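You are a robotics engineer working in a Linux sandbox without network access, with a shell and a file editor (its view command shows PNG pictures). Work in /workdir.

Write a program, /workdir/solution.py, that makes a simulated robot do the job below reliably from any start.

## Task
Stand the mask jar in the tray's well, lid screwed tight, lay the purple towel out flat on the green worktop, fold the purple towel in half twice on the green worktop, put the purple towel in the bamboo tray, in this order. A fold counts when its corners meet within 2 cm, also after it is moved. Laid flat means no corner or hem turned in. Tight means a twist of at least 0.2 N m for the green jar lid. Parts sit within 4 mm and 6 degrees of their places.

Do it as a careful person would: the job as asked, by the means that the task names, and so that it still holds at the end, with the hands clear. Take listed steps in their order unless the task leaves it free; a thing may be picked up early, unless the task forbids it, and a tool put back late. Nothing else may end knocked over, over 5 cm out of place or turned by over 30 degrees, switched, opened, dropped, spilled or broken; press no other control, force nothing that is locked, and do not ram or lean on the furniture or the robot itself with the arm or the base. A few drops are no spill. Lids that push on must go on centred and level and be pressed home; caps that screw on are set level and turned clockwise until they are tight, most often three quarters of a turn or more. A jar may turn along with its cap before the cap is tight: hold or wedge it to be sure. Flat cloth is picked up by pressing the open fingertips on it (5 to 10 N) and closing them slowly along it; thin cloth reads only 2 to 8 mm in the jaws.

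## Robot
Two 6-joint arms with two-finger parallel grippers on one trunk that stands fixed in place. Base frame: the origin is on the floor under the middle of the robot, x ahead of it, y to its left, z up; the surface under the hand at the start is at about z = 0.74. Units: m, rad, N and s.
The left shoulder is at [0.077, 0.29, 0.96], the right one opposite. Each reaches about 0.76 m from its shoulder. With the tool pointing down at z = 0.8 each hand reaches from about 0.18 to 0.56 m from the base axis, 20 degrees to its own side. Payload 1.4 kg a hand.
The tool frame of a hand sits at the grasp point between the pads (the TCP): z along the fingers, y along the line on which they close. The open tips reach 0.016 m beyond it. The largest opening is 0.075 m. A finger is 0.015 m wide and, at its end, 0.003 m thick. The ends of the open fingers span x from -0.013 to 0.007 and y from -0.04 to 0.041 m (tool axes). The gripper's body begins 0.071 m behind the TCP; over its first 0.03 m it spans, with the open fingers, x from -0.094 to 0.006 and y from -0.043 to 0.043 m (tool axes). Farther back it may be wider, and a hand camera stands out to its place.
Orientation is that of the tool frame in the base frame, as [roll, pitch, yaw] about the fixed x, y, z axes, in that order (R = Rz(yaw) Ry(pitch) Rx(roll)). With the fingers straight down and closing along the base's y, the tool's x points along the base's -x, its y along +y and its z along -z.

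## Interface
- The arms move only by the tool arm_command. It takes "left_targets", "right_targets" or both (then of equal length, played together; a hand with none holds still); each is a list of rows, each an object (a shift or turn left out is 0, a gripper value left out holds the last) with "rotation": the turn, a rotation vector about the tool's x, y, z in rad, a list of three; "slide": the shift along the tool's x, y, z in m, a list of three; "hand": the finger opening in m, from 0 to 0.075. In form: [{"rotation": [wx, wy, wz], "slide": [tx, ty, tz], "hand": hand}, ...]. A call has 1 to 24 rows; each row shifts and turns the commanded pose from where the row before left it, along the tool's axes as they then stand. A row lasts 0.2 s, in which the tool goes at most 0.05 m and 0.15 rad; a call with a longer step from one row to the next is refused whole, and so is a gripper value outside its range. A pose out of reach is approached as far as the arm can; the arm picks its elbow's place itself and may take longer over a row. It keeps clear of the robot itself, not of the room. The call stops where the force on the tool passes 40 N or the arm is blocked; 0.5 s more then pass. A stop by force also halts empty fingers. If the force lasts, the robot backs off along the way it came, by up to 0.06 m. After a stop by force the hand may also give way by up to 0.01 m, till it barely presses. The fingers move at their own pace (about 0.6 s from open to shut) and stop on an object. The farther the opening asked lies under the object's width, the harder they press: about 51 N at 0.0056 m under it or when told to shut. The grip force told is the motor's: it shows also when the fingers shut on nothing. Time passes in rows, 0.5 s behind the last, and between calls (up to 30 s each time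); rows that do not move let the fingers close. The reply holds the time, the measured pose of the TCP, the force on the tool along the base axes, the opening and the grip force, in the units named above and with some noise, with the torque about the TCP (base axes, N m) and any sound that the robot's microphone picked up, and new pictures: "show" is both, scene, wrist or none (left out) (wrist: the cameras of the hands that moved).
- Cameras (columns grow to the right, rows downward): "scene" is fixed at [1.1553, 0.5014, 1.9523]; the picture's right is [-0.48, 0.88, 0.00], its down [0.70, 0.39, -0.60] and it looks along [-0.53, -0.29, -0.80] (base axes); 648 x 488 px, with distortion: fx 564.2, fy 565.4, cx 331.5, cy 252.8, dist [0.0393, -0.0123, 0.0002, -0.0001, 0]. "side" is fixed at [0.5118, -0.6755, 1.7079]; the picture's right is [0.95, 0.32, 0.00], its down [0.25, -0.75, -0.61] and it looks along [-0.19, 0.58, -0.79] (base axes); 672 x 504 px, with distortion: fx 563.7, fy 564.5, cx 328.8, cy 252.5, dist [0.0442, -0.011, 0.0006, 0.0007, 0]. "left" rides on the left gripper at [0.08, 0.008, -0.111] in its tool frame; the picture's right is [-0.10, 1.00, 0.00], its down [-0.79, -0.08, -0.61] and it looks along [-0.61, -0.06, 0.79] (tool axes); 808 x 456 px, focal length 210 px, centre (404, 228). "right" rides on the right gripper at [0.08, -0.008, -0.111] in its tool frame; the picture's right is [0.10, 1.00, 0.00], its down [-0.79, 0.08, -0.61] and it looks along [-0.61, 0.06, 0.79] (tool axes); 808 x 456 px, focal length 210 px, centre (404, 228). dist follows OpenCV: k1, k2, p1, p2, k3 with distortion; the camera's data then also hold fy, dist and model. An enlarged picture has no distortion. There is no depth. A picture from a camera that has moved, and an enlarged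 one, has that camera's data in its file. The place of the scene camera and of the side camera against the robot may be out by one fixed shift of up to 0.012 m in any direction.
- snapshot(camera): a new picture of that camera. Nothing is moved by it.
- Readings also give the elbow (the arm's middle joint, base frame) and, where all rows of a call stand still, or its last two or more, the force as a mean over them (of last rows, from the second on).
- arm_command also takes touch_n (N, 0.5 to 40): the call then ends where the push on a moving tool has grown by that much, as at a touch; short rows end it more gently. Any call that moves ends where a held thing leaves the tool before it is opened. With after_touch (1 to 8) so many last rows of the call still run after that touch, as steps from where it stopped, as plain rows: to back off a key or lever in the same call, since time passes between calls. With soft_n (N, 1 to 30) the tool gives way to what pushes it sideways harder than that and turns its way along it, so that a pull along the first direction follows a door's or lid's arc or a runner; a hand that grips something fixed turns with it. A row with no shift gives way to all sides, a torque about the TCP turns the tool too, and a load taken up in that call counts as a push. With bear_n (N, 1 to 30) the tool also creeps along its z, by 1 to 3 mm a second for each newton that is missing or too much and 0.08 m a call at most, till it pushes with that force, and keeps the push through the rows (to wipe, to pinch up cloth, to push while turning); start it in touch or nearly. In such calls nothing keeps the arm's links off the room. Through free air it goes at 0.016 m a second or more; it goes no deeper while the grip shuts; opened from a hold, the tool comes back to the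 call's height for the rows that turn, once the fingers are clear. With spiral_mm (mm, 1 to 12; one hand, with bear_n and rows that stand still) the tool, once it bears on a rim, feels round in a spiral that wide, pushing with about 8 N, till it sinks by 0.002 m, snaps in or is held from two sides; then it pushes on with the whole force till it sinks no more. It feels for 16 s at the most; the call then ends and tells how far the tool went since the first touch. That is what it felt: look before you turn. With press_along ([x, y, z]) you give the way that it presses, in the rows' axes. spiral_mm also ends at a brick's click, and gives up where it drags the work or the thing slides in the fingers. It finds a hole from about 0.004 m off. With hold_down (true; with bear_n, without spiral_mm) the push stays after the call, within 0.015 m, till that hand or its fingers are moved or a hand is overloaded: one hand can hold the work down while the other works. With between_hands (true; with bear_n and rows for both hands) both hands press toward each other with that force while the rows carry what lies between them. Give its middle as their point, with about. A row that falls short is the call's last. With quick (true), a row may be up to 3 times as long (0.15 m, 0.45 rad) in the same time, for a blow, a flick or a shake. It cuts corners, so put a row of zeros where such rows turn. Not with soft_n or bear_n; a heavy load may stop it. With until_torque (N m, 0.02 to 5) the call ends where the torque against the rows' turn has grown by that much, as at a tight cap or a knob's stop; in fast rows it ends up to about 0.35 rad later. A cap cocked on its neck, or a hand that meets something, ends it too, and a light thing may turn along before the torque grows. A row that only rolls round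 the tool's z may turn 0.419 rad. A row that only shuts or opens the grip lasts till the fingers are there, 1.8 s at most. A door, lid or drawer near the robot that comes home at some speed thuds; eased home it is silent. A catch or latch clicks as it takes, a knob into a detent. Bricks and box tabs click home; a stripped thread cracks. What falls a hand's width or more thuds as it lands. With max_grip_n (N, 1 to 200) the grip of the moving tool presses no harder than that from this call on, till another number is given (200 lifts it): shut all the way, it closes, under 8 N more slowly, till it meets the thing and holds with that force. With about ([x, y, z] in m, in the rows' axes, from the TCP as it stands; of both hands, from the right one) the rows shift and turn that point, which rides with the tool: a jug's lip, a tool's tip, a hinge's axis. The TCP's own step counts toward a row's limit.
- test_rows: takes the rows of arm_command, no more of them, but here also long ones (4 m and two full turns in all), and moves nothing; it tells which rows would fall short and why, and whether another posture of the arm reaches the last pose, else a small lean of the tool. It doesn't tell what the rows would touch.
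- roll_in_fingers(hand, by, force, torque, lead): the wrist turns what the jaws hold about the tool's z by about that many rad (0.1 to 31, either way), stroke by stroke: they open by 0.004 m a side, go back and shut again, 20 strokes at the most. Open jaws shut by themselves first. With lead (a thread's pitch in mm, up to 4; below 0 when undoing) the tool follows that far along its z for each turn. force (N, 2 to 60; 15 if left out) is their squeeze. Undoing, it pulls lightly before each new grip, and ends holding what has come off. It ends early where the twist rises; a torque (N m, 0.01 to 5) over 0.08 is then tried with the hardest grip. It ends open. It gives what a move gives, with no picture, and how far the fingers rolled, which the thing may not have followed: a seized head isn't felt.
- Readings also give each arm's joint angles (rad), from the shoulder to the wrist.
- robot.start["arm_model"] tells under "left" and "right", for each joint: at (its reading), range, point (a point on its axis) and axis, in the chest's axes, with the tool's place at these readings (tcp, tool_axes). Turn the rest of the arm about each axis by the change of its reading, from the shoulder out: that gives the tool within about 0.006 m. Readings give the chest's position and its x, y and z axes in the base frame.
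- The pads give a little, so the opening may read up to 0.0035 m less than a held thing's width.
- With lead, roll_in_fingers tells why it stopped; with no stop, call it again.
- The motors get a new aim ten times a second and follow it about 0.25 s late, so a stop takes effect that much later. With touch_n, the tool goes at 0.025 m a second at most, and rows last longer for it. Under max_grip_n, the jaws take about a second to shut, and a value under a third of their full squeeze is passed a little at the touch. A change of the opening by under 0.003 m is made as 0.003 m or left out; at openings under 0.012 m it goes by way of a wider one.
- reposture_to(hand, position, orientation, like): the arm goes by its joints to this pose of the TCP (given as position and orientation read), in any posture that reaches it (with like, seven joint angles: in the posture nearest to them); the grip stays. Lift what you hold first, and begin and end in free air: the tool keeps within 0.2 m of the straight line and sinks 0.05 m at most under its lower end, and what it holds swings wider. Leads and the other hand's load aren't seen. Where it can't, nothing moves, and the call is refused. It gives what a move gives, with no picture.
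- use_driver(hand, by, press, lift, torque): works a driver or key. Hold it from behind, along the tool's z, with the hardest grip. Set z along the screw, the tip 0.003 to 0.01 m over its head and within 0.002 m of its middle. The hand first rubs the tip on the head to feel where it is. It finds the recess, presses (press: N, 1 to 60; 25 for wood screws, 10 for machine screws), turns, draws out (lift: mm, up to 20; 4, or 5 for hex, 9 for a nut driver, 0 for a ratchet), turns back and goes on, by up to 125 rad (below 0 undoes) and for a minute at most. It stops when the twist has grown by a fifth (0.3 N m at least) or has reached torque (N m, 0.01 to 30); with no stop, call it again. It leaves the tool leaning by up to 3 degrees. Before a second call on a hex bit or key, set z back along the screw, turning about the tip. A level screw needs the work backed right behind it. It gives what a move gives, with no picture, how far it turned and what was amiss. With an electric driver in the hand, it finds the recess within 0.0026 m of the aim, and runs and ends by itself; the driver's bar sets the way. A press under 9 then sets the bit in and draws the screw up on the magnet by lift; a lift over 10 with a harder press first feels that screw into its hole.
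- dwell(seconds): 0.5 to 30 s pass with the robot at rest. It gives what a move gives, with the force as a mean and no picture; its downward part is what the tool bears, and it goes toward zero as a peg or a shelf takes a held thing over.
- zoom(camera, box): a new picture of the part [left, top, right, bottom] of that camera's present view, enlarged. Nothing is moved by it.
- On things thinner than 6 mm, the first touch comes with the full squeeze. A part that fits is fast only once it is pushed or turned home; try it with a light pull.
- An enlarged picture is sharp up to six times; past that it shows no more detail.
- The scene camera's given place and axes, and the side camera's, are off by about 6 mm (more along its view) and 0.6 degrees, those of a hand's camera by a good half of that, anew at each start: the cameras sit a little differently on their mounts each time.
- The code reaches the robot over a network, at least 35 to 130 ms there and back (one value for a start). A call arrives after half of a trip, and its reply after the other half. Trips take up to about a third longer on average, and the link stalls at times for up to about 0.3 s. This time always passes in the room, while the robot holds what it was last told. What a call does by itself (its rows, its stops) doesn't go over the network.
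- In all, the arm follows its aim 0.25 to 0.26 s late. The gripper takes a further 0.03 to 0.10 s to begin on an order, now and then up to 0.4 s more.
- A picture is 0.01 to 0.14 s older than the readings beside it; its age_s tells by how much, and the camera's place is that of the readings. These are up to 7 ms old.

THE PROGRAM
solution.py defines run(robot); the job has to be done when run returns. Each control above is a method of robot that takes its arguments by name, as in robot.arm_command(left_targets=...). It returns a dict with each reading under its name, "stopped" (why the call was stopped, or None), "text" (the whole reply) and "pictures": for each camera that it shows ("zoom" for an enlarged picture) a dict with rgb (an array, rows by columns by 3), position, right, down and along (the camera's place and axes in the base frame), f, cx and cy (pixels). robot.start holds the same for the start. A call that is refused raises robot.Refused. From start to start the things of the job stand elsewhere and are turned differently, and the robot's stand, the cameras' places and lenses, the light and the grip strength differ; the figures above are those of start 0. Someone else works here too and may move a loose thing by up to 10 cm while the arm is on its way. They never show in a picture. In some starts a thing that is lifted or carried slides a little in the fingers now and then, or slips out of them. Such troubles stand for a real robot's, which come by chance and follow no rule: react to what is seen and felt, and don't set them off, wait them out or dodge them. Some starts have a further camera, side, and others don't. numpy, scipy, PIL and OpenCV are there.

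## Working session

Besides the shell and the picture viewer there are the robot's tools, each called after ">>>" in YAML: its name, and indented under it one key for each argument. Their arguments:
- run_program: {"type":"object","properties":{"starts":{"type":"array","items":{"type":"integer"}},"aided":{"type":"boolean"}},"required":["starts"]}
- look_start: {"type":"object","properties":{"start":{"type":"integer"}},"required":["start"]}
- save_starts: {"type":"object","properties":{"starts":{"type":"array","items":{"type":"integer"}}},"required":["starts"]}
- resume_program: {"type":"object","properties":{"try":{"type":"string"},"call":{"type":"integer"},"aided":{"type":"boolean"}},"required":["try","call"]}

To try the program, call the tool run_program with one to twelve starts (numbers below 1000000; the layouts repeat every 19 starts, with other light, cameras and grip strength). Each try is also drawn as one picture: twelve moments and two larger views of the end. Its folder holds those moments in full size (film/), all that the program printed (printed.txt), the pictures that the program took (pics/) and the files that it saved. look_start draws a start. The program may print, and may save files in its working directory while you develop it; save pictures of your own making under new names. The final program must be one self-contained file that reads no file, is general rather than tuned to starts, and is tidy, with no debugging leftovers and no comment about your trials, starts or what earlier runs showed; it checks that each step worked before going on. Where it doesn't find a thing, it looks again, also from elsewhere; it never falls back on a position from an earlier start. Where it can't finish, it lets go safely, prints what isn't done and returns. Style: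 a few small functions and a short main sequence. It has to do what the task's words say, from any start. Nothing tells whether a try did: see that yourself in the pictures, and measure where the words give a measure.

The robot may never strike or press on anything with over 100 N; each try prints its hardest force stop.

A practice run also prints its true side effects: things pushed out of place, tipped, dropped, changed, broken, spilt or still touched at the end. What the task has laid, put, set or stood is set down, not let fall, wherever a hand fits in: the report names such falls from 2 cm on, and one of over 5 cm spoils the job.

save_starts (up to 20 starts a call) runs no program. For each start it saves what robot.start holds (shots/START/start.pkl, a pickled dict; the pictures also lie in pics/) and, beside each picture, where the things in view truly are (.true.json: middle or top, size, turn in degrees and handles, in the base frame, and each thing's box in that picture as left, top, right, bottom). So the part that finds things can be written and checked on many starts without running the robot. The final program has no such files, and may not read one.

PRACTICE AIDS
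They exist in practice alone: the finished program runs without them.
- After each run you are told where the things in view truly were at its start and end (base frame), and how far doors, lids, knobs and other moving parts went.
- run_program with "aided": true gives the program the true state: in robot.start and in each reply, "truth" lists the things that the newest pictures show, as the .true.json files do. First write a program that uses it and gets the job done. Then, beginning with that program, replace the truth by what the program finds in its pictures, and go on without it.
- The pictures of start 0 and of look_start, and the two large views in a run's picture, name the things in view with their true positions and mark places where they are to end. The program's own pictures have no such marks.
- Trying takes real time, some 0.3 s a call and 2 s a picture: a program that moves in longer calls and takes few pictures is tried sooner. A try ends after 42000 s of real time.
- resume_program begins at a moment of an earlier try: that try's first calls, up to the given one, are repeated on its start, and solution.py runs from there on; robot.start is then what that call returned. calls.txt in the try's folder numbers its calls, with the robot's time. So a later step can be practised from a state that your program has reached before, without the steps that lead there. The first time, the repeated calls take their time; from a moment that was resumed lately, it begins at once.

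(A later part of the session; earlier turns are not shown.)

```bash
cd /workdir/dev; cat parts/d_jar.py
```

```text
# ---------------------------------------------------------------- the jar

PAD = np.array([-0.002, 0.0, 0.01])          # the middle of the fingertips' pads, in the tool's axes
BACK = np.array([[x, y, z] for x, z in ((-0.055, -0.027), (-0.096, -0.07))
                 for y in (-0.045, 0, 0.045)])                # the fingers' slanting backs and the edge of the gripper's body
LID_SET = 0.042                              # height of the lid's lower edge as it lies on the neck
WELL_FLOOR = 0.005
MEETING = np.array([0.35, 0.24]), 0.17       # where, and how high, both hands hold the jar
SIDE_START = at([0.3, -0.05], 0.22), facing(1.15, 0.8)
SWINGS = np.array(sorted(np.arange(-1.65, 1.66, 0.15), key=abs))
PITCHES = np.arange(-0.72, 0.85, 0.12)
STROKE = 0.7, -0.6                           # the yaws between which the left hand's fingers keep clear of the right one's
TIGHT = 0.4                                  # the twist at which the lid is left


class Hold:
    """How a thing sits in a hand: its foot in the tool's axes, and the hand's pitch with the thing upright.
    others are the places of the round things that it has to keep clear of."""

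    def __init__(self, thing, pitch, others=()):
        self.thing, self.pitch, self.others = thing, pitch, others
        self.foot = PAD - thing.level * facing(0, pitch)[2]

    def tool(self, point, height, yaw):
        """The tool's pose at which the thing stands upright with its foot at this height."""
        axes = facing(yaw, self.pitch)
        return at(point, height) - axes @ self.foot, axes

    def pose(self, tool, tilt=0.0):
        """The thing's pose, if it has swung between the pads by tilt."""
        swing = turn([0, tilt, 0])
        return tool[0] + tool[1] @ (PAD + swing @ (self.foot - PAD)), tool[1] @ swing @ facing(0, self.pitch).T

    def brushes(self, point, height, yaw):
        """Whether the back of the hand would come near one of the other round things."""
        place, axes = self.tool(point, height, yaw)
        back = place + BACK @ axes.T
        return any(((norm(back[:, :2] - other) < 0.042) & (back[:, 2] < TOP + 0.062)).any() for other in self.others)

    def note(self, tool, pose):
        up = pose[1][:, 2] @ tool[1]
        self.foot, self.pitch = (pose[0] - tool[0]) @ tool[1] * [1, 0, 1], np.arctan2(-up[0], -up[2])


def holds_round(arm):
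    return 0.048 < arm.gap < 0.058


def outward(arm, point):
    return heading(point - arm.points[0, :2])


def yaws(body, arm, hold, point, height, spare=0.0):
    """The yaws at which the hand can set its thing down at a point, or by spare beyond it; the clear and outward ones first."""
    point = point + spare * toward(outward(arm, point))
    for yaw in sorted(outward(arm, point) + SWINGS, key=lambda yaw: hold.brushes(point, height, yaw)):
        if body.fits(arm, hold.tool(point, height + 0.04, yaw), hold.tool(point, height, yaw)):
            yield yaw


def can_set(*how):
    return next(yaws(*how), None) is not None


def choose(choices, what):
    for choice in choices:
        return choice
    raise Failed(f"no way was found to {what}")


def can_take(body, arm, hold, point, yaw):
    """Whether the hand can come down on a thing at a point, or a little off it, and see it as it does."""
    poses = [hold.tool(point + spare * toward(outward(arm, point)), 0, yaw) for spare in (-0.008, 0.012)]
    in_sight = poses[0][0][0] + poses[0][1][0] @ (CAMERA - 0.03 * UP) > BAR
    return in_sight and all(body.fits(arm, shifted(backed_off(pose, 0.05), 0.04 * UP), pose) for pose in poses)


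def holds(body, arm, thing, point, goal, others):
    """The holds and yaws that serve at the point and at the goal: first the upright ones with room for the fingers."""
    angles = outward(arm, point) + SWINGS
    across = 0.042 * toward(angles + np.pi / 2).T
    room = np.minimum(*clearance(body, np.array([point + across, point - across]), others))
    costs = 60 * np.maximum(0, 0.016 - room) + 0.05 * abs(SWINGS)
    pitches = [pitch for pitch in PITCHES if abs(pitch - 0.2) < 0.7 and can_set(body, arm, Hold(thing, pitch), *goal, 0.015)]
    for _, pitch, yaw in sorted((abs(pitch) + cost + 0.5 * Hold(thing, pitch, others).brushes(point, 0, yaw), pitch, yaw)
                                for pitch in pitches for cost, yaw in zip(costs, angles)):
        if can_take(body, arm, hold := Hold(thing, pitch, others), point, yaw):
            yield hold, yaw


def check_hold(body, arm, hold, view=None):
    """Looks how the thing sits in the fingers now."""
    if not holds_round(arm):
        raise Failed(f"{hold.thing.name} isn't in the hand")
    tool = arm.pose
    place, axes = hold.pose(tool)
    view = view or look(body, arm, place + 1.5 * hold.thing.points @ axes.T)
    tilts = np.r_[0:0.1:0.025, -0.025:-0.1:-0.025, 0.1:0.5:0.05, -0.1:-0.5:-0.05]
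    pose, _ = match(view, hold.thing, [hold.pose(tool, tilt) for tilt in tilts], tool[1].T[::2], 0.008, ~view.clear, doubt=7)
    trace("hold", view, hold.thing, pose, _, hold.pitch, hold.foot)
    hold.note(tool, pose)
    trace("held", hold.pitch, hold.foot)
    return pose


def close_on(body, arm, hold, point, yaw):
    """Finds a thing from just above it, and shuts the fingers on it."""
    thing = hold.thing
    above = (thing.height - thing.level + 0.025) / np.cos(hold.pitch)
    body.travel({arm: backed_off(hold.tool(point, 0, yaw), above)}, height=0.12, hand=OPEN, rest=2)
    point = measure(look(body, arm, surroundings(point, thing.height)), thing, point)
    pose = hold.tool(point, 0, yaw)
    body.settle(arm, backed_off(pose, above - 0.015), backed_off(pose, 0.006), pose)
    trace("at", arm, pose)
    hold.note(arm.pose, (at(point, 0), np.eye(3)))
    body.grip([arm], 0)
    if not holds_round(arm):
        raise Failed(f"the fingers missed {thing.name}")
    return point


def lift(body, arm, hold, point, yaw):
    trace("pick", hold.thing.name, hold.pitch, yaw)
    point = close_on(body, arm, hold, point, yaw)
    arm.load = hold, point
    if body.go(arm, hold.tool(point, 0.025, yaw), step=0.015) or not holds_round(arm):
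        raise Failed(f"{hold.thing.name} slipped out of the fingers")


def pick(body, arm, thing, point, goal, others=()):
    hold, yaw = choose(holds(body, arm, thing, point, goal, others), f"take {thing.name}")
    lift(body, arm, hold, point, yaw)
    return hold


def carry(body, arm, hold, point, height, yaw):
    """Takes a held thing to hover at a point, no higher than what lies on the way demands."""
    way, goal = np.linspace(hold.pose(arm.pose)[0][:2], point, 30), hold.tool(point, height, yaw)
    over = 0.1 if clearance(body, way, tray=False).min() < 0.03 else 0.065 if clearance(body, way, hold.others).min() < 0.06 else 0.025
    body.travel({arm: goal}, height=goal[0][2] - TOP - height + over, step=0.025, rest=2)


def align(body, arm, hold, target, point, yaw):
    """Brings a held thing just over a target, after a look past it at the target; gives where that is."""
    height = target.height + 0.02
    past = next(point + by * toward(yaw) for by in (0.05, 0.035, 0.02, 0)
                if by == 0 or body.fits(arm, hold.tool(point + by * toward(yaw), height, yaw)))
    carry(body, arm, hold, past, height, yaw)
    view = look(body, arm, np.r_[surroundings(point, target.height), surroundings(past, height + hold.thing.height)])
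    point = measure(view, target, point, hidden=outline(view, hold.thing, check_hold(body, arm, hold, view)))
    body.go(arm, hold.tool(point, height, yaw), step=0.02)
    return point


def press(body, arm, hold, point, height, yaw, force):
    """Lowers a held thing onto its seat; gives how far above the seat it stays."""
    body.settle(arm, hold.tool(point, height - arm.give(point, force), yaw))
    return hold.pose(arm.pose)[0][2] - TOP - height


def seat(body, arm, hold, target, point, height, yaw):
    """Lowers a held thing into its seat in a target; where it stays on the rim, tries round about."""
    point = align(body, arm, hold, target, point, yaw) - 0.001 * toward(outward(arm, point))
    for shift in (0, *(0.0025 * toward(yaw + sixth * np.pi / 3) for sixth in (3, 0, 2, 5, 1, 4))):
        body.settle(arm, *(hold.tool(point + shift, target.height + gap, yaw) for gap in (0.009, 0.005, 0.002)))
        above = press(body, arm, hold, point + shift, height, yaw, 3)
        trace("seat", target.name, above, hold.pose(arm.pose)[0][:2] - point)
        if above < (target.height - height) / 2:
            arm.load = None
            return hold.pose(arm.pose)[0][:2]
    raise Failed(f"{hold.thing.name} did not go home")


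def let_go(body, arm):
    """Takes the push off a thing, opens the fingers and draws them off it."""
    body.go(arm, arm.pose)
    body.grip([arm], OPEN)
    arm.load = None
    body.go(arm, backed_off(arm.aimed, 0.045))


def set_down(body, arm, hold, point):
    yaw = choose(yaws(body, arm, hold, point, 0), f"set {hold.thing.name} down")
    carry(body, arm, hold, point, 0.02, yaw)
    check_hold(body, arm, hold)
    body.settle(arm, hold.tool(point, 0.006, yaw))
    press(body, arm, hold, point, 0, yaw, 3)
    let_go(body, arm)


def feel_down(body, arm, hold, point):
    """Lowers a thing whose place in the fingers is in doubt till it rests, and lets go."""
    yaw = choose(yaws(body, arm, hold, point, 0), f"set {hold.thing.name} down")
    body.go(arm, raised(arm.aimed, 0.08))
    carry(body, arm, hold, point, 0.045, yaw)
    for height in np.arange(0.03, -0.06, -0.005):
        if body.go(arm, hold.tool(point, height, yaw)) or (arm.pose[0] - arm.aimed[0])[2] > 0.005:
            break
    let_go(body, arm)


def free_spot(body, cost, others=()):
    """The place on the worktop with room for the jar and the fingers that costs least."""
    places = Grid((0.28, -0.3), (0.6, 0.5), 0.01).points.reshape(-1, 2)
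    room = np.minimum(clearance(body, places, others), body.worktop.room(places))
    return places[np.argmin(cost(places) + 20 * np.maximum(0, 0.06 - room))]


def outside_zone(body, places, margin=0.0):
    """How far places lie outside the zone in which the left hand can turn freely while it points down."""
    distance = norm(places - body.left.points[0, :2])
    beyond = np.maximum.reduce([distance - 0.41, 0.29 - places[..., 0], places[..., 1] - body.worktop.left + 0.045])
    return np.maximum(0, beyond + margin)


def turned_about(pose, centre, angle):
    """The pose, turned about the upright through centre."""
    swing = turn(angle * UP)
    return at(centre, 0) + swing @ (pose[0] - at(centre, 0)), swing @ pose[1]


def twist(body, arm, centre):
    """Turns the hand clockwise about the upright through centre, by half a turn or as far as it can; gives how far."""
    poses = []
    for angle in np.arange(0.12, 3.01, 0.12):
        pose = turned_about(arm.aimed, centre, -angle)
        if not body.fits(arm, shifted(pose, (arm.pose[0] - pose[0]) * UP)):
            break
        poses.append(pose)
    body.go(arm, *poses)
    return 0.12 * len(poses)


def put_lid_on(body, lid, jar):
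    """Sets the lid on the neck and turns it till the jar, pressed on the worktop, turns along."""
    arm = body.left
    hold = pick(body, arm, LID, lid, (jar, LID_SET), [jar])
    yaw = choose(sorted(yaws(body, arm, hold, jar, LID_SET, 0.01), reverse=True), "set the lid on")
    jar = seat(body, arm, hold, OPEN_JAR, jar, LID_SET, yaw)
    press(body, arm, hold, jar, LID_SET, yaw, 10)
    trace("turned", 0.0, arm)
    turned = twist(body, arm, jar)
    trace("turned", turned, arm)
    while turned < 5:
        jar = hold.pose(arm.pose)[0][:2]
        let_go(body, arm)
        hold = Hold(SHUT_JAR, 0.0)
        yaw = choose(sorted(yaws(body, arm, hold, jar, 0, 0.01), reverse=True), "turn the lid")
        jar = close_on(body, arm, hold, jar, yaw)
        press(body, arm, hold, jar, 0, yaw, 14)
        turned += max(1, twist(body, arm, jar))
        trace("turned", turned, arm)
    let_go(body, arm)


def steady_jar(body, hold):
    """The right fingertips take the jar's foot from the side, while the left hand holds it by the lid."""
    arm, foot = body.right, hold.pose(body.left.pose)[0]
    height, axes = foot[2] - TOP, facing(1.15, np.pi / 2)
    body.settle(arm, *(backed_off((foot + RAISED_JAR.level * UP, axes), by) for by in (0.07, 0.045)))
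    view = look(body, arm, surroundings(foot, height + 0.06, height))
    seen = match(view, RAISED_JAR, [(foot, np.eye(3))], axes.T[:2], 0.012, ~view.clear, doubt=2)[0][0]
    trace("measure", view, RAISED_JAR, (seen, np.eye(3)), seen - foot)
    body.settle(arm, *(backed_off((seen + RAISED_JAR.level * UP, axes), by) for by in (0.026, 0.013, 0.007)))
    body.grip([arm], 0)
    if not holds_round(arm):
        raise Failed("the right hand missed the jar")
    body.move({arm: [arm.pose] for arm in body.arms}, rest=2)
    trace("side", arm, body.left)


def release_jar(body):
    """Takes the strain off both hands; the right one lets go of the jar and draws back."""
    body.move({arm: [arm.pose] for arm in body.arms})
    body.grip([body.right], OPEN)
    body.go(body.right, backed_off(body.right.aimed, 0.06))


def twist_felt(body):
    return (body.reply["left_wrist_torque"][2] - body.reply["right_wrist_torque"][2]) / 2


def stroke(body, hold, yaw):
    """The left hand turns the lid from a yaw on while the right one holds the jar; gives the yaw at which it got tight, or None."""
    arm = body.left
    body.go(arm, hold.tool(*MEETING, yaw), step=0.025, rest=2)
    check_hold(body, arm, hold)
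    steady_jar(body, hold)
    centre = hold.pose(arm.aimed)[0]
    while yaw > STROKE[1] and twist_felt(body) < TIGHT:
        yaw -= 0.06
        if body.go(arm, turned_about(arm.aimed, centre, -0.06)) or not all(map(holds_round, body.arms)):
            raise Failed("the jar slipped as its lid was tightened")
        trace("tight", yaw)
    tight = twist_felt(body) >= TIGHT
    trace("stroke", yaw, tight)
    release_jar(body)
    return yaw if tight else None


def screw_tight(body, hold):
    """Turns the lid stroke by stroke till it resists, and resists again at once with the hands set differently."""
    start, resisted = STROKE[0], False
    for _ in range(10):
        stop = stroke(body, hold, start)
        if resisted and stop is not None and start - stop < 0.4:
            return
        resisted = stop is not None
        start = STROKE[0] - 0.6 if resisted and stop > STROKE[0] - 0.45 else STROKE[0]
    raise Failed("the lid did not get tight")


def tighten(body, jar):
    """Lifts the jar by its lid and screws that tight against the other hand; gives how the jar is then held."""
    arm = body.left
    hold = pick(body, arm, SHUT_JAR, jar, MEETING)
    carry(body, arm, hold, *MEETING, STROKE[0])
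    body.travel({body.right: SIDE_START}, hand=OPEN, rest=0)
    screw_tight(body, hold)
    body.go(body.right, SIDE_START, station(body.right, REST))
    check_hold(body, arm, hold)
    return hold


def shared_spot(body):
    return free_spot(body, lambda places: np.maximum(*(norm(places - arm.points[0, :2]) for arm in body.arms)))


def move(body, thing, point, goal, others=()):
    set_down(body, body.left, pick(body, body.left, thing, point, (goal, 0), others), goal)


def bring_near(body, thing, point, others=()):
    move(body, thing, point, free_spot(body, lambda places: 8 * outside_zone(body, places, 0.015) + norm(places - point), others), others)


def stand_in_well(body, jar, well):
    arm = body.right
    hold = pick(body, arm, SHUT_JAR, jar, (well, WELL_FLOOR))
    seat(body, arm, hold, WELL, well, WELL_FLOOR, choose(yaws(body, arm, hold, well, WELL_FLOOR, 0.008), "reach the well"))
    let_go(body, arm)


def glimpse_lid(body, views=None):
    """About where the closed jar's lid is, however the jar lies."""
    if (lid := spot(body, is_lid, 0.04, 0.08, views)) is None:
        raise Missing("the jar was not found")
    return lid


def closer_look(body, arm, lid):
    """Looks closely at the closed jar; gives it as it stands or lies, and where."""
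    body.travel({arm: (at(lid, 0.12), facing(outward(arm, lid)))}, rest=2)
    lid = glimpse_lid(body, [look(body, arm, [at(lid + 0.1 * corner, 0.04) for corner in CORNERS])])
    view = look(body, arm, [at(lid + 0.07 * corner, height) for corner in CORNERS for height in (0, 0.07)])
    rest(body, [arm])
    tips = [(0, 0, 0), (np.pi, 0, 0)] + [(*(np.pi / 2 * toward(way)), 0) for way in np.radians(np.arange(0, 360, 12))]
    lifts = np.array([0.002, 0.016, 0.03]) + WELL_FLOOR * (body.tray.outside(lid) < 0)
    things = [Round("the fallen jar", 0.026, JAR_EDGES, tipped=tip, lift=lift) for tip in tips for lift in lifts]
    fits = [match(view, thing, [(at(lid, 0) - 0.02 * thing.axis * [1, 1, 0], np.eye(3))], np.eye(3)[:2], 0.022, ~view.clear) for thing in things]
    best = np.argmax([score - thing.level for thing, (_, score) in zip(things, fits)])
    trace("measure", view, things[best], *fits[best], things[best].axis / 1e3, things[best].level)
    return things[best], fits[best][0][0][:2]


def stand_up(body, arm, thing, point):
    """Tips a fallen jar back on its foot or, where the hand can't swing so far there, first brings it nearer."""
    goal = free_spot(body, lambda places: abs(norm(places - arm.points[0, :2]) - 0.31) + 0.2 * norm(places - point))
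    ends = np.array([pitch for pitch in PITCHES if can_set(body, arm, Hold(thing, pitch), goal, 0)] + [0])
    if abs(thing.axis[2]) < 0.5:
        swings = {heading(thing.axis) + quarter * np.pi / 2: np.pi / 2 * np.cos(quarter * np.pi / 2) for quarter in range(4)}
    else:
        swings = {outward(arm, point) + swing: np.pi / 2 * (thing.axis[2] < 0) for swing in SWINGS}
    tries = [(2 + abs(pitch), yaw, pitch, pitch) for yaw in swings for pitch in ends]
    tries += [(abs(end - pitch - swing), yaw, pitch, end) for yaw, swing in swings.items() for pitch in PITCHES for end in ends
              if abs(swing) > 1 and abs(end - pitch - swing) < 0.5]
    yaw, pitch, end = choose((how for _, *how in sorted(tries) if can_take(body, arm, Hold(thing, how[1]), point, how[0])), "take the fallen jar")
    trace("right", yaw, pitch, end, goal)
    lift(body, arm, Hold(thing, pitch), point, yaw)
    feel_down(body, arm, Hold(thing, end), goal)


def at_well(body, jar):
    return norm(jar - body.tray.well) < 0.025


def standing_jar(body):
    """Where the closed jar stands. If it has fallen, it is put right, and None is given."""
    jar = spot(body, is_lid, 0.047, 0.62)
    if jar is not None and not body.troubled and (body.tray.outside(jar) > 0 or at_well(body, jar)):
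        return jar
    lid = glimpse_lid(body) if jar is None else jar
    arm = body.left if lid[1] > 0 else body.right
    thing, point = closer_look(body, arm, lid)
    body.troubled = thing.axis[2] < 0.5 or thing.level > 0.038
    return stand_up(body, arm, thing, point) if body.troubled else point


def closing_step(body, jar):
    lid, body.tight = spot_lid(body), False
    if lid is None:
        raise Missing("the lid was not found")
    if outside_zone(body, jar):
        bring_near(body, OPEN_JAR, jar, [lid])
    elif outside_zone(body, lid, -0.07):
        bring_near(body, LID, lid, [jar])
    else:
        put_lid_on(body, lid, jar)


def placing_step(body, jar):
    shared = shared_spot(body)
    if not body.tight and outside_zone(body, jar, -0.02):
        bring_near(body, SHUT_JAR, jar)
    elif not body.tight:
        hold, body.tight = tighten(body, jar), True
        set_down(body, body.left, hold, shared if can_set(body, body.left, hold, shared, 0) else jar)
    elif norm(jar - body.right.points[0, :2]) > norm(shared - body.right.points[0, :2]) + 0.03 and jar[1] > 0:
        move(body, SHUT_JAR, jar, shared)
    else:
        stand_in_well(body, jar, body.tray.well)


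def jar_step(body):
    """Looks where the jar and its lid are and takes the next step; gives whether the closed jar stands in the well."""
    look_round(body)
    if (jar := spot_open_jar(body)) is not None:
        closing_step(body, jar)
    elif (jar := standing_jar(body)) is not None:
        trace("step", jar, jar - body.tray.well)
        if body.tight and at_well(body, jar):
            return True
        placing_step(body, jar)
    return False


def put_back(body):
    """After a mishap: sets down on a free spot what a hand still carries, and opens the hands."""
    if abs(body.right.pose[1][2, 2]) < 0.5:
        release_jar(body)
        body.go(body.right, SIDE_START, station(body.right, REST))
    for arm in body.arms:
        if arm.load and holds_round(arm):
            hold, point = arm.load
            feel_down(body, arm, hold, free_spot(body, lambda places: norm(places - point) + 0.5 * norm(places - arm.points[0, :2]), hold.others))
        elif arm.pose[0][2] < TOP + 0.1:
            let_go(body, arm)
```

View /workdir/runs/151_start454/film.png

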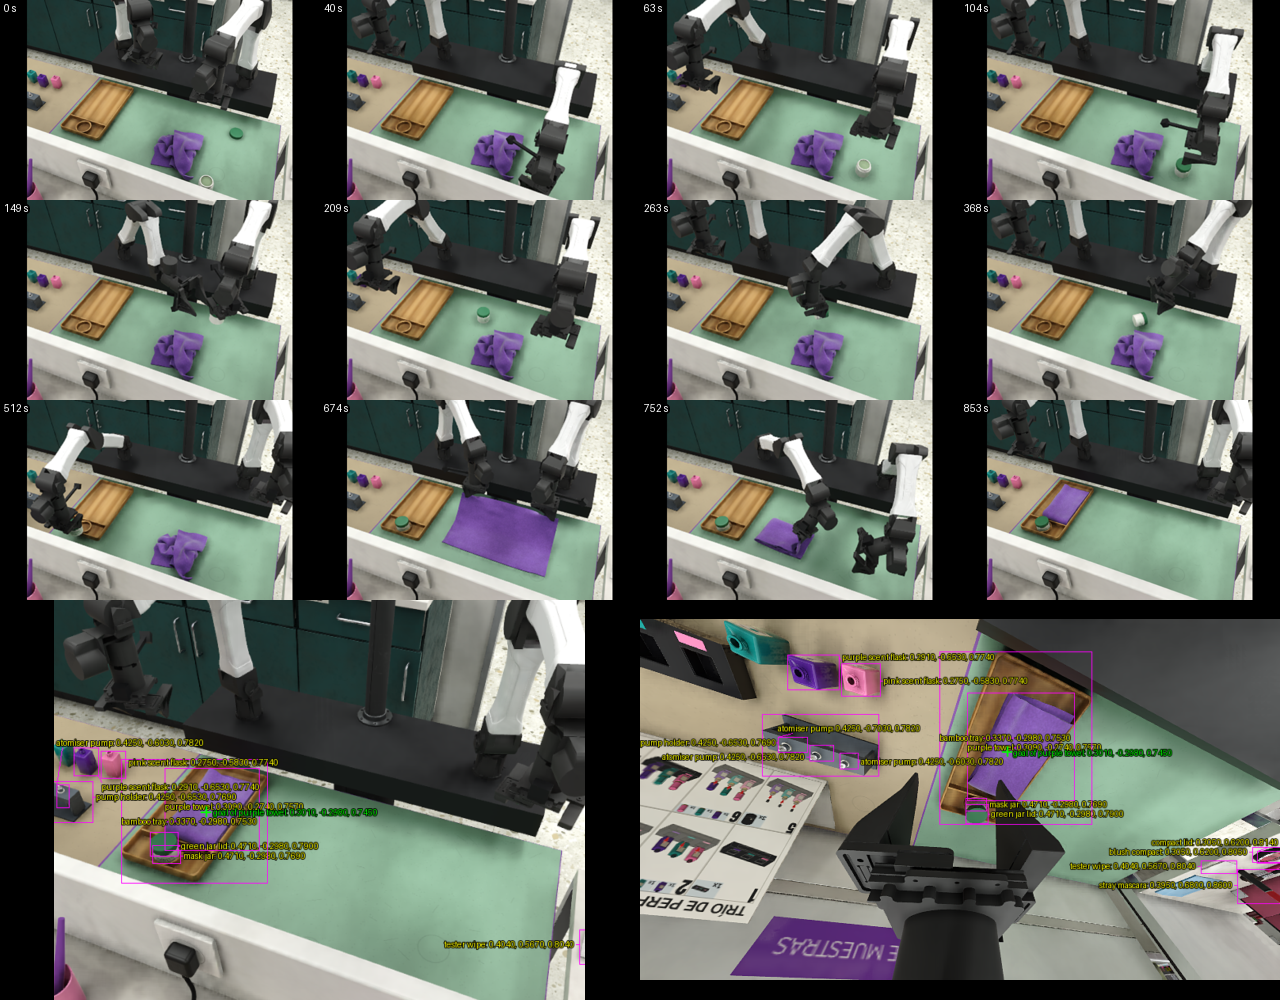

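```bash
cd /workdir/runs; sed -n '135,200p' 151_start454/calls.txt | tr '\n' ';' | sed 's/ s arm_command/a/g; s/ s snapshot/S/g; s/ s zoom/Z/g'; echo; grep -v 'arm_command$\|snapshot$\|zoom$' 151_start45[3459]/calls.txt | head -30; ls 151_start454/pics | grep png | awk -F_ '$1>130 && $1<260' | tr '\n' ' '; ls 151_start454/film; grep -n "stopped on its way" -B22 -A3 ../dev/parts/a_motion.py
```

```text
135 200.4a;136 201.4a;137 202.4a;138 203.6a;139 206.6a;140 208.8a;141 211.2a;142 215.7a;143 215.7S;144 215.8Z;145 217.1a;146 218.2a;147 219.4a;148 220.9a;149 222.1a;150 224.1a;151 224.8a;152 225.6 s reposture_to;153 226.4a;154 227.2 s reposture_to;155 230.0a;156 232.2a;157 234.6a;158 238.8a;159 238.8S;160 238.9Z;161 239.0S;162 239.1Z;163 242.5a;164 249.1 s test_rows;165 249.2 s test_rows;166 249.3 s test_rows;167 249.4 s test_rows;168 249.5 s test_rows;169 249.5 s test_rows;170 249.6 s test_rows;171 249.7 s test_rows;172 249.8 s test_rows;173 249.8 s test_rows;174 249.9 s test_rows;175 250.0 s test_rows;176 250.1 s test_rows;177 250.2 s test_rows;178 250.2 s test_rows;179 253.8a;180 253.9S;181 253.9Z;182 255.2a;183 256.6a;184 257.8a;185 259.4a;186 260.6a;187 261.6a;188 263.4a;189 264.4a;190 265.4a;191 266.3a;192 267.3a;193 268.3a;194 269.3a;195 270.2a;196 271.2a;197 272.2a;198 273.1a;199 274.1a;200 275.3a;
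151_start453/calls.txt:15 36.6 s test_rows
151_start453/calls.txt:16 36.6 s test_rows
151_start453/calls.txt:17 36.7 s test_rows
151_start453/calls.txt:68 112.8 s reposture_to
151_start453/calls.txt:70 114.3 s reposture_to
151_start453/calls.txt:157 230.7 s reposture_to
151_start453/calls.txt:159 232.2 s reposture_to
151_start454/calls.txt:34 66.0 s test_rows
151_start454/calls.txt:35 66.1 s test_rows
151_start454/calls.txt:152 225.6 s reposture_to
151_start454/calls.txt:154 227.2 s reposture_to
151_start454/calls.txt:164 249.1 s test_rows
151_start454/calls.txt:165 249.2 s test_rows
151_start454/calls.txt:166 249.3 s test_rows
151_start454/calls.txt:167 249.4 s test_rows
151_start454/calls.txt:168 249.5 s test_rows
151_start454/calls.txt:169 249.5 s test_rows
151_start454/calls.txt:170 249.6 s test_rows
151_start454/calls.txt:171 249.7 s test_rows
151_start454/calls.txt:172 249.8 s test_rows
151_start454/calls.txt:173 249.8 s test_rows
151_start454/calls.txt:174 249.9 s test_rows
151_start454/calls.txt:175 250.0 s test_rows
151_start454/calls.txt:176 250.1 s test_rows
151_start454/calls.txt:177 250.2 s test_rows
151_start454/calls.txt:178 250.2 s test_rows
151_start454/calls.txt:210 296.3 s test_rows
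151_start454/calls.txt:211 296.4 s test_rows
151_start454/calls.txt:212 296.5 s test_rows
151_start454/calls.txt:213 296.5 s test_rows
136_left.png 137_zoom.png 141_right.png 142_zoom.png 155_left.png 156_zoom.png 159_left.png 160_zoom.png 166_left.png 166_right.png 167_left.png 167_right.png 169_left.png 169_right.png 171_right.png 172_zoom.png 184_left.png 184_right.png 185_left.png 185_right.png 186_left.png 186_right.png 189_left.png 190_zoom.png 191_left.png 192_zoom.png 211_left.png 212_zoom.png 233_left.png 233_right.png 235_left.png 235_right.png 236_left.png 236_right.png 238_left.png 239_zoom.png 240_left.png 241_zoom.png 00_0s.png
01_40s.png
02_63s.png
03_104s.png
04_149s.png
05_209s.png
06_263s.png
07_368s.png
08_512s.png
09_674s.png
10_752s.png
11_853s.png
264-
265-    def go(self, arm, *poses, **options):
266-        return self.move({arm: poses}, **options)
267-
268-    def grip(self, arms, opening, force=200):
269-        return self.send({arm: [{"hand": opening}] for arm in arms}, max_grip_n=force)
270-
271-    def settle(self, arm, *poses):
272-        """Goes through the poses, each time making up for how far the soft arm stayed off the one before."""
273-        for place, axes in poses:
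274-            aimed, now = arm.aimed, arm.pose
275-            if self.go(arm, (place + aimed[0] - now[0], aimed[1] @ now[1].T @ axes), step=0.02, rest=2):
276-                raise Failed(f"the {arm.side} hand met something")
277-
278-    def travel(self, goals, height=0.14, **options):
279-        """Takes the hands up to a height, across, and down to their goals."""
280-        for arm in goals:
281-            if arm.lost:
282-                self.renew_aim(arm)
283-        ways = {arm: [raised(arm.aimed, 0.07), in_front(raised(arm.aimed, height)), in_front(raised(goal, height)),
284-                      raised(goal, 0.07), goal] for arm, goal in goals.items()}
285-        if self.move(ways, **options):
286:            raise Failed("a hand was stopped on its way")
287-
288-    def renew_aim(self, arm):
289-        """After a stop the commanded pose isn't known exactly: this takes the hand into free air and sets it anew."""
```

```bash
cd /workdir/dev; sed -n '1,262p' parts/a_motion.py | grep -v '^$' | sed -n '8,260p'
```

```text
from scipy.spatial.transform import Rotation
TOP = 0.74                      # height of the worktop
BAR = 0.15                      # how far forward the robot's own frame reaches
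TIP = 0.016                     # how far the fingertips reach beyond the TCP
OPEN = 0.075
JOINTS = [0, 1, 3, 4, 5, 6]     # the readings that belong to real joints
STRAIGHTEST = 0.55              # the least elbow reading that is used
UP = np.array([0.0, 0.0, 1.0])
CORNERS = np.array([[-1, -1], [1, -1], [1, 1], [-1, 1]])        # near right, far right, far left, near left
CAMERA = np.array([0.08, 0.0, -0.111])      # in the tool's axes, like the corners of the gripper's body, camera and wrist
HAND = np.array([[x, side * y, z] for side in (-1, 1) for x, y, z in (
    (-0.096, 0.05, -0.07), (-0.096, 0.05, -0.11), (0.1, 0.03, -0.098), (0.1, 0.03, -0.13), (-0.08, 0.03, -0.24))])
class Failed(Exception):
    """A step could not be done."""
class Missing(Failed):
    """A thing was not found."""
class Unreachable(Failed):
    """An arm can't take a pose."""
# ---------------------------------------------------------------- geometry
def turn(vector):
    return cv2.Rodrigues(np.asarray(vector, float))[0]
def turn_between(first, second):
    return Rotation.from_matrix(second @ first.T).as_rotvec()
def facing(yaw=0.0, pitch=0.0, roll=0.0):
    """Fingers down, the camera looking toward yaw; pitch swings the fingertips that way."""
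    return turn([0, 0, yaw]) @ turn([0, -pitch, 0]) @ turn([roll, 0, 0]) @ np.diag([-1.0, 1.0, -1.0])
def at(point, height):
    """The place that lies by height over the worktop at a point of it."""
    return np.array([point[0], point[1], TOP + height])
def norm(vector):
    return np.linalg.norm(vector, axis=-1)
def unit(vector):
    return vector / np.maximum(norm(vector), 1e-9)[..., None]
def heading(vector):
    return np.arctan2(vector[1], vector[0])
def toward(angle):
    return np.array([np.cos(angle), np.sin(angle)])
def wrap(angle):
    return (angle + np.pi) % (2 * np.pi) - np.pi
def shifted(pose, shift):
    return pose[0] + shift, pose[1]
def backed_off(pose, by):
    return shifted(pose, -by * pose[1][:, 2])
def raised(pose, height):
    return shifted(pose, max(0, TOP + height - pose[0][2]) * UP)
def in_front(pose):
    """The pose, moved out to where the hand can turn clear of the robot's frame."""
    return shifted(pose, [max(0, BAR + 0.12 - pose[0][0]), 0, 0])
def square_up(matrix):
    u, _, v = np.linalg.svd(matrix)
    return u @ v
# ---------------------------------------------------------------- arms
class Arm:
    """One arm's kinematics, with the errors of its readings: joint zeros, base place and tilt, camera mount."""
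    def __init__(self, side, start):
        model = start["arm_model"][side]
        chest = np.array(start["chest position"])
        self.side, self.sign = side, 1 if side == "left" else -1
        self.zero = np.array(model["at"])[JOINTS]
        self.limits = np.array(model["range"])[JOINTS]
        self.points = np.array(model["point"])[JOINTS] + chest
        self.axes = unit(np.array(model["axis"])[JOINTS])
        self.tool = np.array(model["tcp"]) + chest, square_up(np.array(model["tool_axes"]).T)
        self.errors = np.zeros(17)
        self.read(start)
        self.aim, self.lost, self.load, self.misses = self.measured, False, None, 0
    def read(self, reply):
        self.reply = reply
        self.joints = np.array(reply[self.side + "_joint angles"])[JOINTS]
        self.measured = (np.array(reply[self.side + "_position"]),
                         Rotation.from_euler("xyz", reply[self.side + "_orientation"]).as_matrix())
        self.gap = reply[self.side + "_finger_gap"]
    def chain(self, joints):
        axes, shift, points, ways = np.eye(3), np.zeros(3), [], []
        for point, axis, angle in zip(self.points, self.axes, joints - self.zero):
            points.append(axes @ point + shift)
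            ways.append(axes @ axis)
            step = turn(axis * angle)
            shift, axes = shift + axes @ (point - step @ point), axes @ step
        return axes @ self.tool[0] + shift, axes @ self.tool[1], np.array(points), np.array(ways)
    def corrected(self, joints, place, axes, errors, mount=False):
        """Where a frame that rides on the hand truly is, given where it was read."""
        read, true = self.chain(joints), self.chain(joints + errors[:6])
        place, axes = read[1].T @ (place - read[0]), read[1].T @ axes
        if mount:
            place, axes = place + errors[11:14], turn(errors[14:17]) @ axes
        tilt = turn([*errors[9:11], 0])
        place = true[0] + true[1] @ place - self.points[0]
        return self.points[0] + errors[6:9] + tilt @ place, tilt @ true[1] @ axes
    @property
    def pose(self):
        return self.corrected(self.joints, *self.measured, self.errors)
    def solve(self, place, axes):
        """The joint readings at which the tool truly has this pose, or None where it is out of reach."""
        tilt = turn([*self.errors[9:11], 0])
        place, axes = self.points[0] + tilt.T @ (place - self.points[0] - self.errors[6:9]), tilt.T @ axes
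        wrist = place - 0.044 * axes[:, 0] - 0.186 * axes[:, 2] - self.points[0]
        swing = heading(wrist)
        x, y, z = (turn([0, 0, -swing]) @ axes).T
        joints = np.array([-self.sign * swing, 0.5, 1.5, 1.0 - np.arctan2(z[0], -z[2]),
                           np.pi / 2 - self.sign * np.arcsin(z[1]), self.sign * np.arctan2(-x[1], y[1])])
        for _ in range(30):
            now, now_axes, points, ways = self.chain(joints)
            miss = np.r_[place - now, turn_between(now_axes, axes)]
            if norm(miss) < 1e-5:
                joints = joints - self.errors[:6]
                inside = (joints > self.limits[:, 0] + 0.04) & (joints < self.limits[:, 1] - 0.04)
                return joints if inside.all() and joints[2] > STRAIGHTEST else None
            slope = np.c_[np.cross(ways, now - points), ways].T
            step = np.linalg.solve(slope.T @ slope + 1e-6 * np.eye(6), slope.T @ miss)
            joints = joints + step * min(1.0, 0.4 / abs(step).max())
        return None
    def reaches(self, *poses):
        return all(self.solve(*pose) is not None for pose in poses)
    def lean(self, place, axes):
        """The axes with the fingertips swung outward or inward no more than it takes to reach the place."""
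        out = unit((place - self.points[0]) * [1, 1, 0])
        for angle in np.r_[0:1.7:0.04, -0.04:-0.8:-0.04]:
            if self.reaches((place + 0.012 * angle * out, swung := turn(angle * np.cross(out, UP)) @ axes), (place, swung)):
                return swung
        raise Unreachable(f"the {self.side} hand can't reach {np.round(place, 2)}")
    def command(self, pose):
        """What the arm has to be told for the tool to take a true pose."""
        return self.chain(self.solve(pose[0], self.lean(*pose)))[:2]
    @property
    def aimed(self):
        return self.corrected(self.joints, *self.aim, self.errors)
    def give(self, place, force):
        """How far below a surface the soft arm has to be aimed to press on it with this force."""
        return force * max(0.22, norm(place[:2] - self.points[1, :2])) ** 2 / 60
def blend(first, second, share):
    return first[0] + share * (second[0] - first[0]), turn(share * turn_between(first[1], second[1])) @ first[1]
def fill_in(paths, step, swing):
    """The arms' paths with poses put between, so that they keep pace and go by no more than step and swing at a time."""
    poses = {arm: [path[0]] for arm, path in paths.items()}
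    for goals in zip(*paths.values()):
        legs = {arm: (poses[arm][-1], goal) for arm, goal in zip(paths, goals)}
        count = max(max(norm(goal[0] - last[0]) / step, norm(turn_between(last[1], goal[1])) / swing) for last, goal in legs.values())
        count = int(np.ceil(count - 0.01))
        for arm, leg in legs.items():
            poses[arm] += [blend(*leg, (i + 1) / count) for i in range(count)]
    return poses
def rows_through(poses):
    return [{"slide": ((goal[0] - place) @ axes).tolist(), "rotation": (turn_between(axes, goal[1]) @ axes).tolist()}
            for (place, axes), goal in zip(poses, poses[1:])]
class Body:
    """The robot, moved in true poses, and what it knows of the job."""
    def __init__(self, robot):
        self.robot, self.reply = robot, robot.start
        self.left, self.right = self.arms = Arm("left", robot.start), Arm("right", robot.start)
        self.worktop, self.tray, self.views = None, None, []
        self.troubled = False       # whether something went wrong since the jar was last seen to stand
        self.mishaps = 0            # how many steps in a row went wrong
        self.searching = False      # whether the last one missed a thing, so that the next look is taken from elsewhere too
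        self.tight = False          # whether the lid has been screwed tight
        self.tried = []             # for each time the towel was laid out: how much of it lay open, and the edge taken
        self.folds = 0              # how many folds the towel has now
        self.foldings = 0           # how often its folding was begun
        self.squarings = 0          # how often it was pushed against the tray's wall
        self.closed = np.pi         # the way that the folded towel's closed long side looks
    def other(self, arm):
        return self.right if arm is self.left else self.left
    def take(self, reply):
        self.reply = reply
        for arm in self.arms:
            arm.read(reply)
        return reply
    def send(self, rows, **options):
        """Plays rows for one or both arms; gives why they were cut short, or None."""
        for first in range(0, max(map(len, rows.values())), 24):
            targets = {arm.side + "_targets": part[first:first + 24] for arm, part in rows.items()}
            try:
                reply = self.take(self.robot.arm_command(**targets, **options))
                stopped = reply["stopped"] or "approached as far as" in reply["text"]
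            except self.robot.Refused as refusal:
                stopped = str(refusal)
            if stopped:
                for arm in self.arms:
                    arm.aim, arm.lost = arm.measured, True
                return stopped
        return None
    def move(self, paths, step=0.035, hand=None, rest=1, **options):
        """Takes the arms through their poses together. hand: an opening, or those at the start and the end."""
        paths = fill_in({arm: [arm.aimed, *path] for arm, path in paths.items()}, step, step / 0.27)
        paths = fill_in({arm: [arm.aim, *map(arm.command, path[1:])] for arm, path in paths.items()}, 0.049, 0.147)
        rows = {arm: rows_through(path) for arm, path in paths.items()}
        for arm, part in rows.items():
            arm.aim = paths[arm][-1]
            if hand is not None:
                for row, opening in zip(part, np.linspace(*np.broadcast_to(hand, 2), len(part) + 1)[1:]):
                    row["hand"] = float(opening)
```

```bash
cd /workdir/dev; cat > probe4.py <<'E'
def run(robot):
    print(robot.start["stopped"], "|", robot.start["text"][:1100])
    T = {t["name"]: t for t in robot.snapshot(camera="scene")["truth"] + robot.snapshot(camera="left")["truth"]}
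    for n in "mask jar", "green jar lid":
        if n in T: print(n, T[n]["centre"], T[n]["yaw"])
E
cp probe4.py ../solution.py; sed -n '288,324p' parts/a_motion.py; python3 - <<'E'
import cv2,numpy as np
d='/workdir/runs/151_start454/'
fs=['film/05_209s.png','pics/155_left.png','pics/159_left.png','pics/166_right.png','pics/167_left.png','pics/171_right.png','pics/184_right.png','pics/185_right.png','pics/189_left.png','pics/191_left.png','pics/211_left.png','film/06_263s.png']
ims=[]
for f in fs:
    I=cv2.resize(cv2.imread(d+f),(404,250));cv2.putText(I,f,(4,16),0,.55,(0,255,255),1);ims.append(I)
cv2.imwrite('/workdir/pics/m454.png',np.vstack([np.hstack(ims[i:i+3]) for i in range(0,12,3)]))
E
```

```text
    def renew_aim(self, arm):
        """After a stop the commanded pose isn't known exactly: this takes the hand into free air and sets it anew."""
        for aside in [0, 0, 0], [0, 0.06 * arm.sign, 0], [0.05, 0, 0]:
            with suppress(Unreachable):
                if not self.go(arm, start := shifted(arm.aimed, aside), in_front(raised(start, 0.09))):
                    break
        if norm(arm.pose[0] - self.other(arm).pose[0]) < 0.3:
            with suppress(Unreachable):
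                self.go(arm, shifted(arm.aimed, [0, 0.06 * arm.sign, 0]))
        self.by_joints(arm, arm.aim, arm.joints)

    def by_joints(self, arm, aim, like):
        """Sets the commanded pose outright; the arm goes there by its joints, in the posture most like the given one."""
        angles = Rotation.from_matrix(aim[1]).as_euler("xyz")
        try:
            self.take(self.robot.reposture_to(hand=arm.side, position=aim[0].tolist(), orientation=angles.tolist(),
                                              like=np.insert(like, 2, 0).tolist()))
            arm.aim, arm.lost = aim, False
        except self.robot.Refused:
            arm.aim, arm.lost = arm.measured, True

    def fits(self, arm, *poses):
        """Whether the arm reaches the poses with its hand clear of the furniture, the tray and the robot itself."""
        corners = np.concatenate([place + HAND @ axes.T - TOP * UP for place, axes in poses])
        x, y, height = corners.T
        beyond = np.maximum(y - self.worktop.left, self.worktop.right - y)
        needed = np.select([x > self.worktop.far - 0.01, beyond > 0.12, beyond > 0, norm(corners[:, :2] - self.tray.well) < 0.065,
                            self.tray.outside(corners[:, :2]) < 0.02], [np.inf, 0.2, 0.09, 0.07, 0.038], 0.012)
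        if (height < needed).any() or not arm.reaches(*poses):
            return False
        if x.min() > BAR + 0.03 and min(norm(pose[0] - self.other(arm).pose[0]) for pose in poses) > 0.25:
            return True
        try:
            rows = rows_through([arm.aim, *map(arm.command, [in_front(poses[0]), *poses])])
        except Failed:
            return False
        return "short" not in self.robot.test_rows(**{arm.side + "_targets": rows})["text"]
```

>>> resume_program:
  try: "151_start454"
  call: 150
  aided: true

```text
start 454: the program ran to its end; ended at 224 s after 2 calls; force stops 0; side effects: none; picture: runs/152_start454/film.png
truly, at the start (base frame, m): mask jar middle [0.545, 0.267, 0.764], turned -86.0 degrees; green jar lid middle [0.253, 0.324, 0.747], turned 68.0 degrees; purple towel middle [0.439, 0.132, 0.765], its own corners [[0.364, 0.059, 0.743], [0.528, 0.044, 0.743], [0.533, 0.218, 0.766], [0.354, 0.078, 0.773]], 26% lying open; green worktop top [0.435, 0.038, 0.74], turned -90.0 degrees; tray top [0.301, -0.298, 0.745], turned -90.0 degrees; bamboo tray middle [0.337, -0.298, 0.753], turned -90.0 degrees; tester wipe middle [0.404, 0.567, 0.804], its own corners [[0.373, 0.6, 0.803], [0.375, 0.54, 0.803], [0.435, 0.534, 0.803], [0.433, 0.594, 0.803]], 100% lying open; compact lid middle [0.305, 0.62, 0.814], turned to -0.0 degrees (shut 0.0, open 115.0); blush compact middle [0.305, 0.62, 0.805], turned -90.0 degrees
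truly, at the end (base frame, m): mask jar middle [0.24, 0.052, 0.767], turned -137.0 degrees; green jar lid middle [0.225, 0.067, 0.768], turned 48.0 degrees; purple towel middle [0.439, 0.132, 0.765], its own corners [[0.364, 0.059, 0.743], [0.528, 0.044, 0.743], [0.533, 0.218, 0.766], [0.354, 0.078, 0.773]], 26% lying open; green worktop top [0.435, 0.038, 0.74], turned -90.0 degrees; tray top [0.301, -0.298, 0.745], turned -90.0 degrees; tester wipe middle [0.404, 0.567, 0.804], its own corners [[0.373, 0.6, 0.803], [0.375, 0.54, 0.803], [0.435, 0.534, 0.803], [0.433, 0.594, 0.803]], 100% lying open; compact lid middle [0.305, 0.62, 0.814], turned to -0.0 degrees (shut 0.0, open 115.0); bamboo tray middle [0.337, -0.298, 0.753], turned -90.0 degrees; blush compact middle [0.305, 0.62, 0.805], turned -90.0 degrees; stray mascara middle [0.395, 0.68, 0.86], turned 0.0 degrees; tester brush middle [0.338, 0.737, 0.808], turned 86.0 degrees; glass cloth middle [0.538, 0.638, 0.803], its own corners [[0.459, 0.71, 0.804], [0.467, 0.562, 0.803], [0.614, 0.567, 0.803], [0.606, 0.715, 0.803]], 100% lying open; tester brush middle [0.338, 0.777, 0.808], turned 86.0 degrees
truly, parts that move: compact lid turns from 0 (shut) to 115 (open) degrees: -0 at the start, -0 to -0 on the way, -0 at the end
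stopped in row 5 (right hand): the held thing left the tool; the commanded pose is now the measured one | t: 224.1
left_position: [0.2871, 0.4107, 0.9919]
left_orientation: [3.117, 0.033, 2.882]
left_wrist_force: [-0.4, -0.6, 0.1]
left_wrist_torque: [-0.03, 0.03, 0.01]
left_finger_gap: 0.075
left_grip_force: 0.1
left_joint angles: [-0.353, 0.021, 0.0, 1.751, 1.328, 1.573, -0.613]
left_elbow: [0.0841, 0.3088, 1.2239]
right_position: [0.3221, -0.0409, 0.8578]
right_orientation: [3.137, -0.002, -2.3]
right_wrist_force: [1.2, 0.9, -0.6]
right_wrist_torque: [0.02, -0.02, -0.03]
right_finger_gap: 0.0
right_grip_force: 41.5
right_joint angles: [0.784, 0.618, 0.0, 1.504, 1.021, 1.566, -0.056]
right_elbow: [0.1821, -0.178, 1.1751]
right joints allow a turn about the tool's z of: [2.094, -2.094]
chest position: [0.0001, -0.0002, 0.96]
chest axes: [[1.0, 0.0, 0.0], [0.0, 1.0, 0.0], [0.0, 0.0, 1.0]]
stopped in row 5 (right hand): the held thing left the tool; the commanded pose is now the measured one
mask jar [0.24, 0.053, 0.767] -137.0
green jar lid [0.225, 0.068, 0.767] 48.0
```

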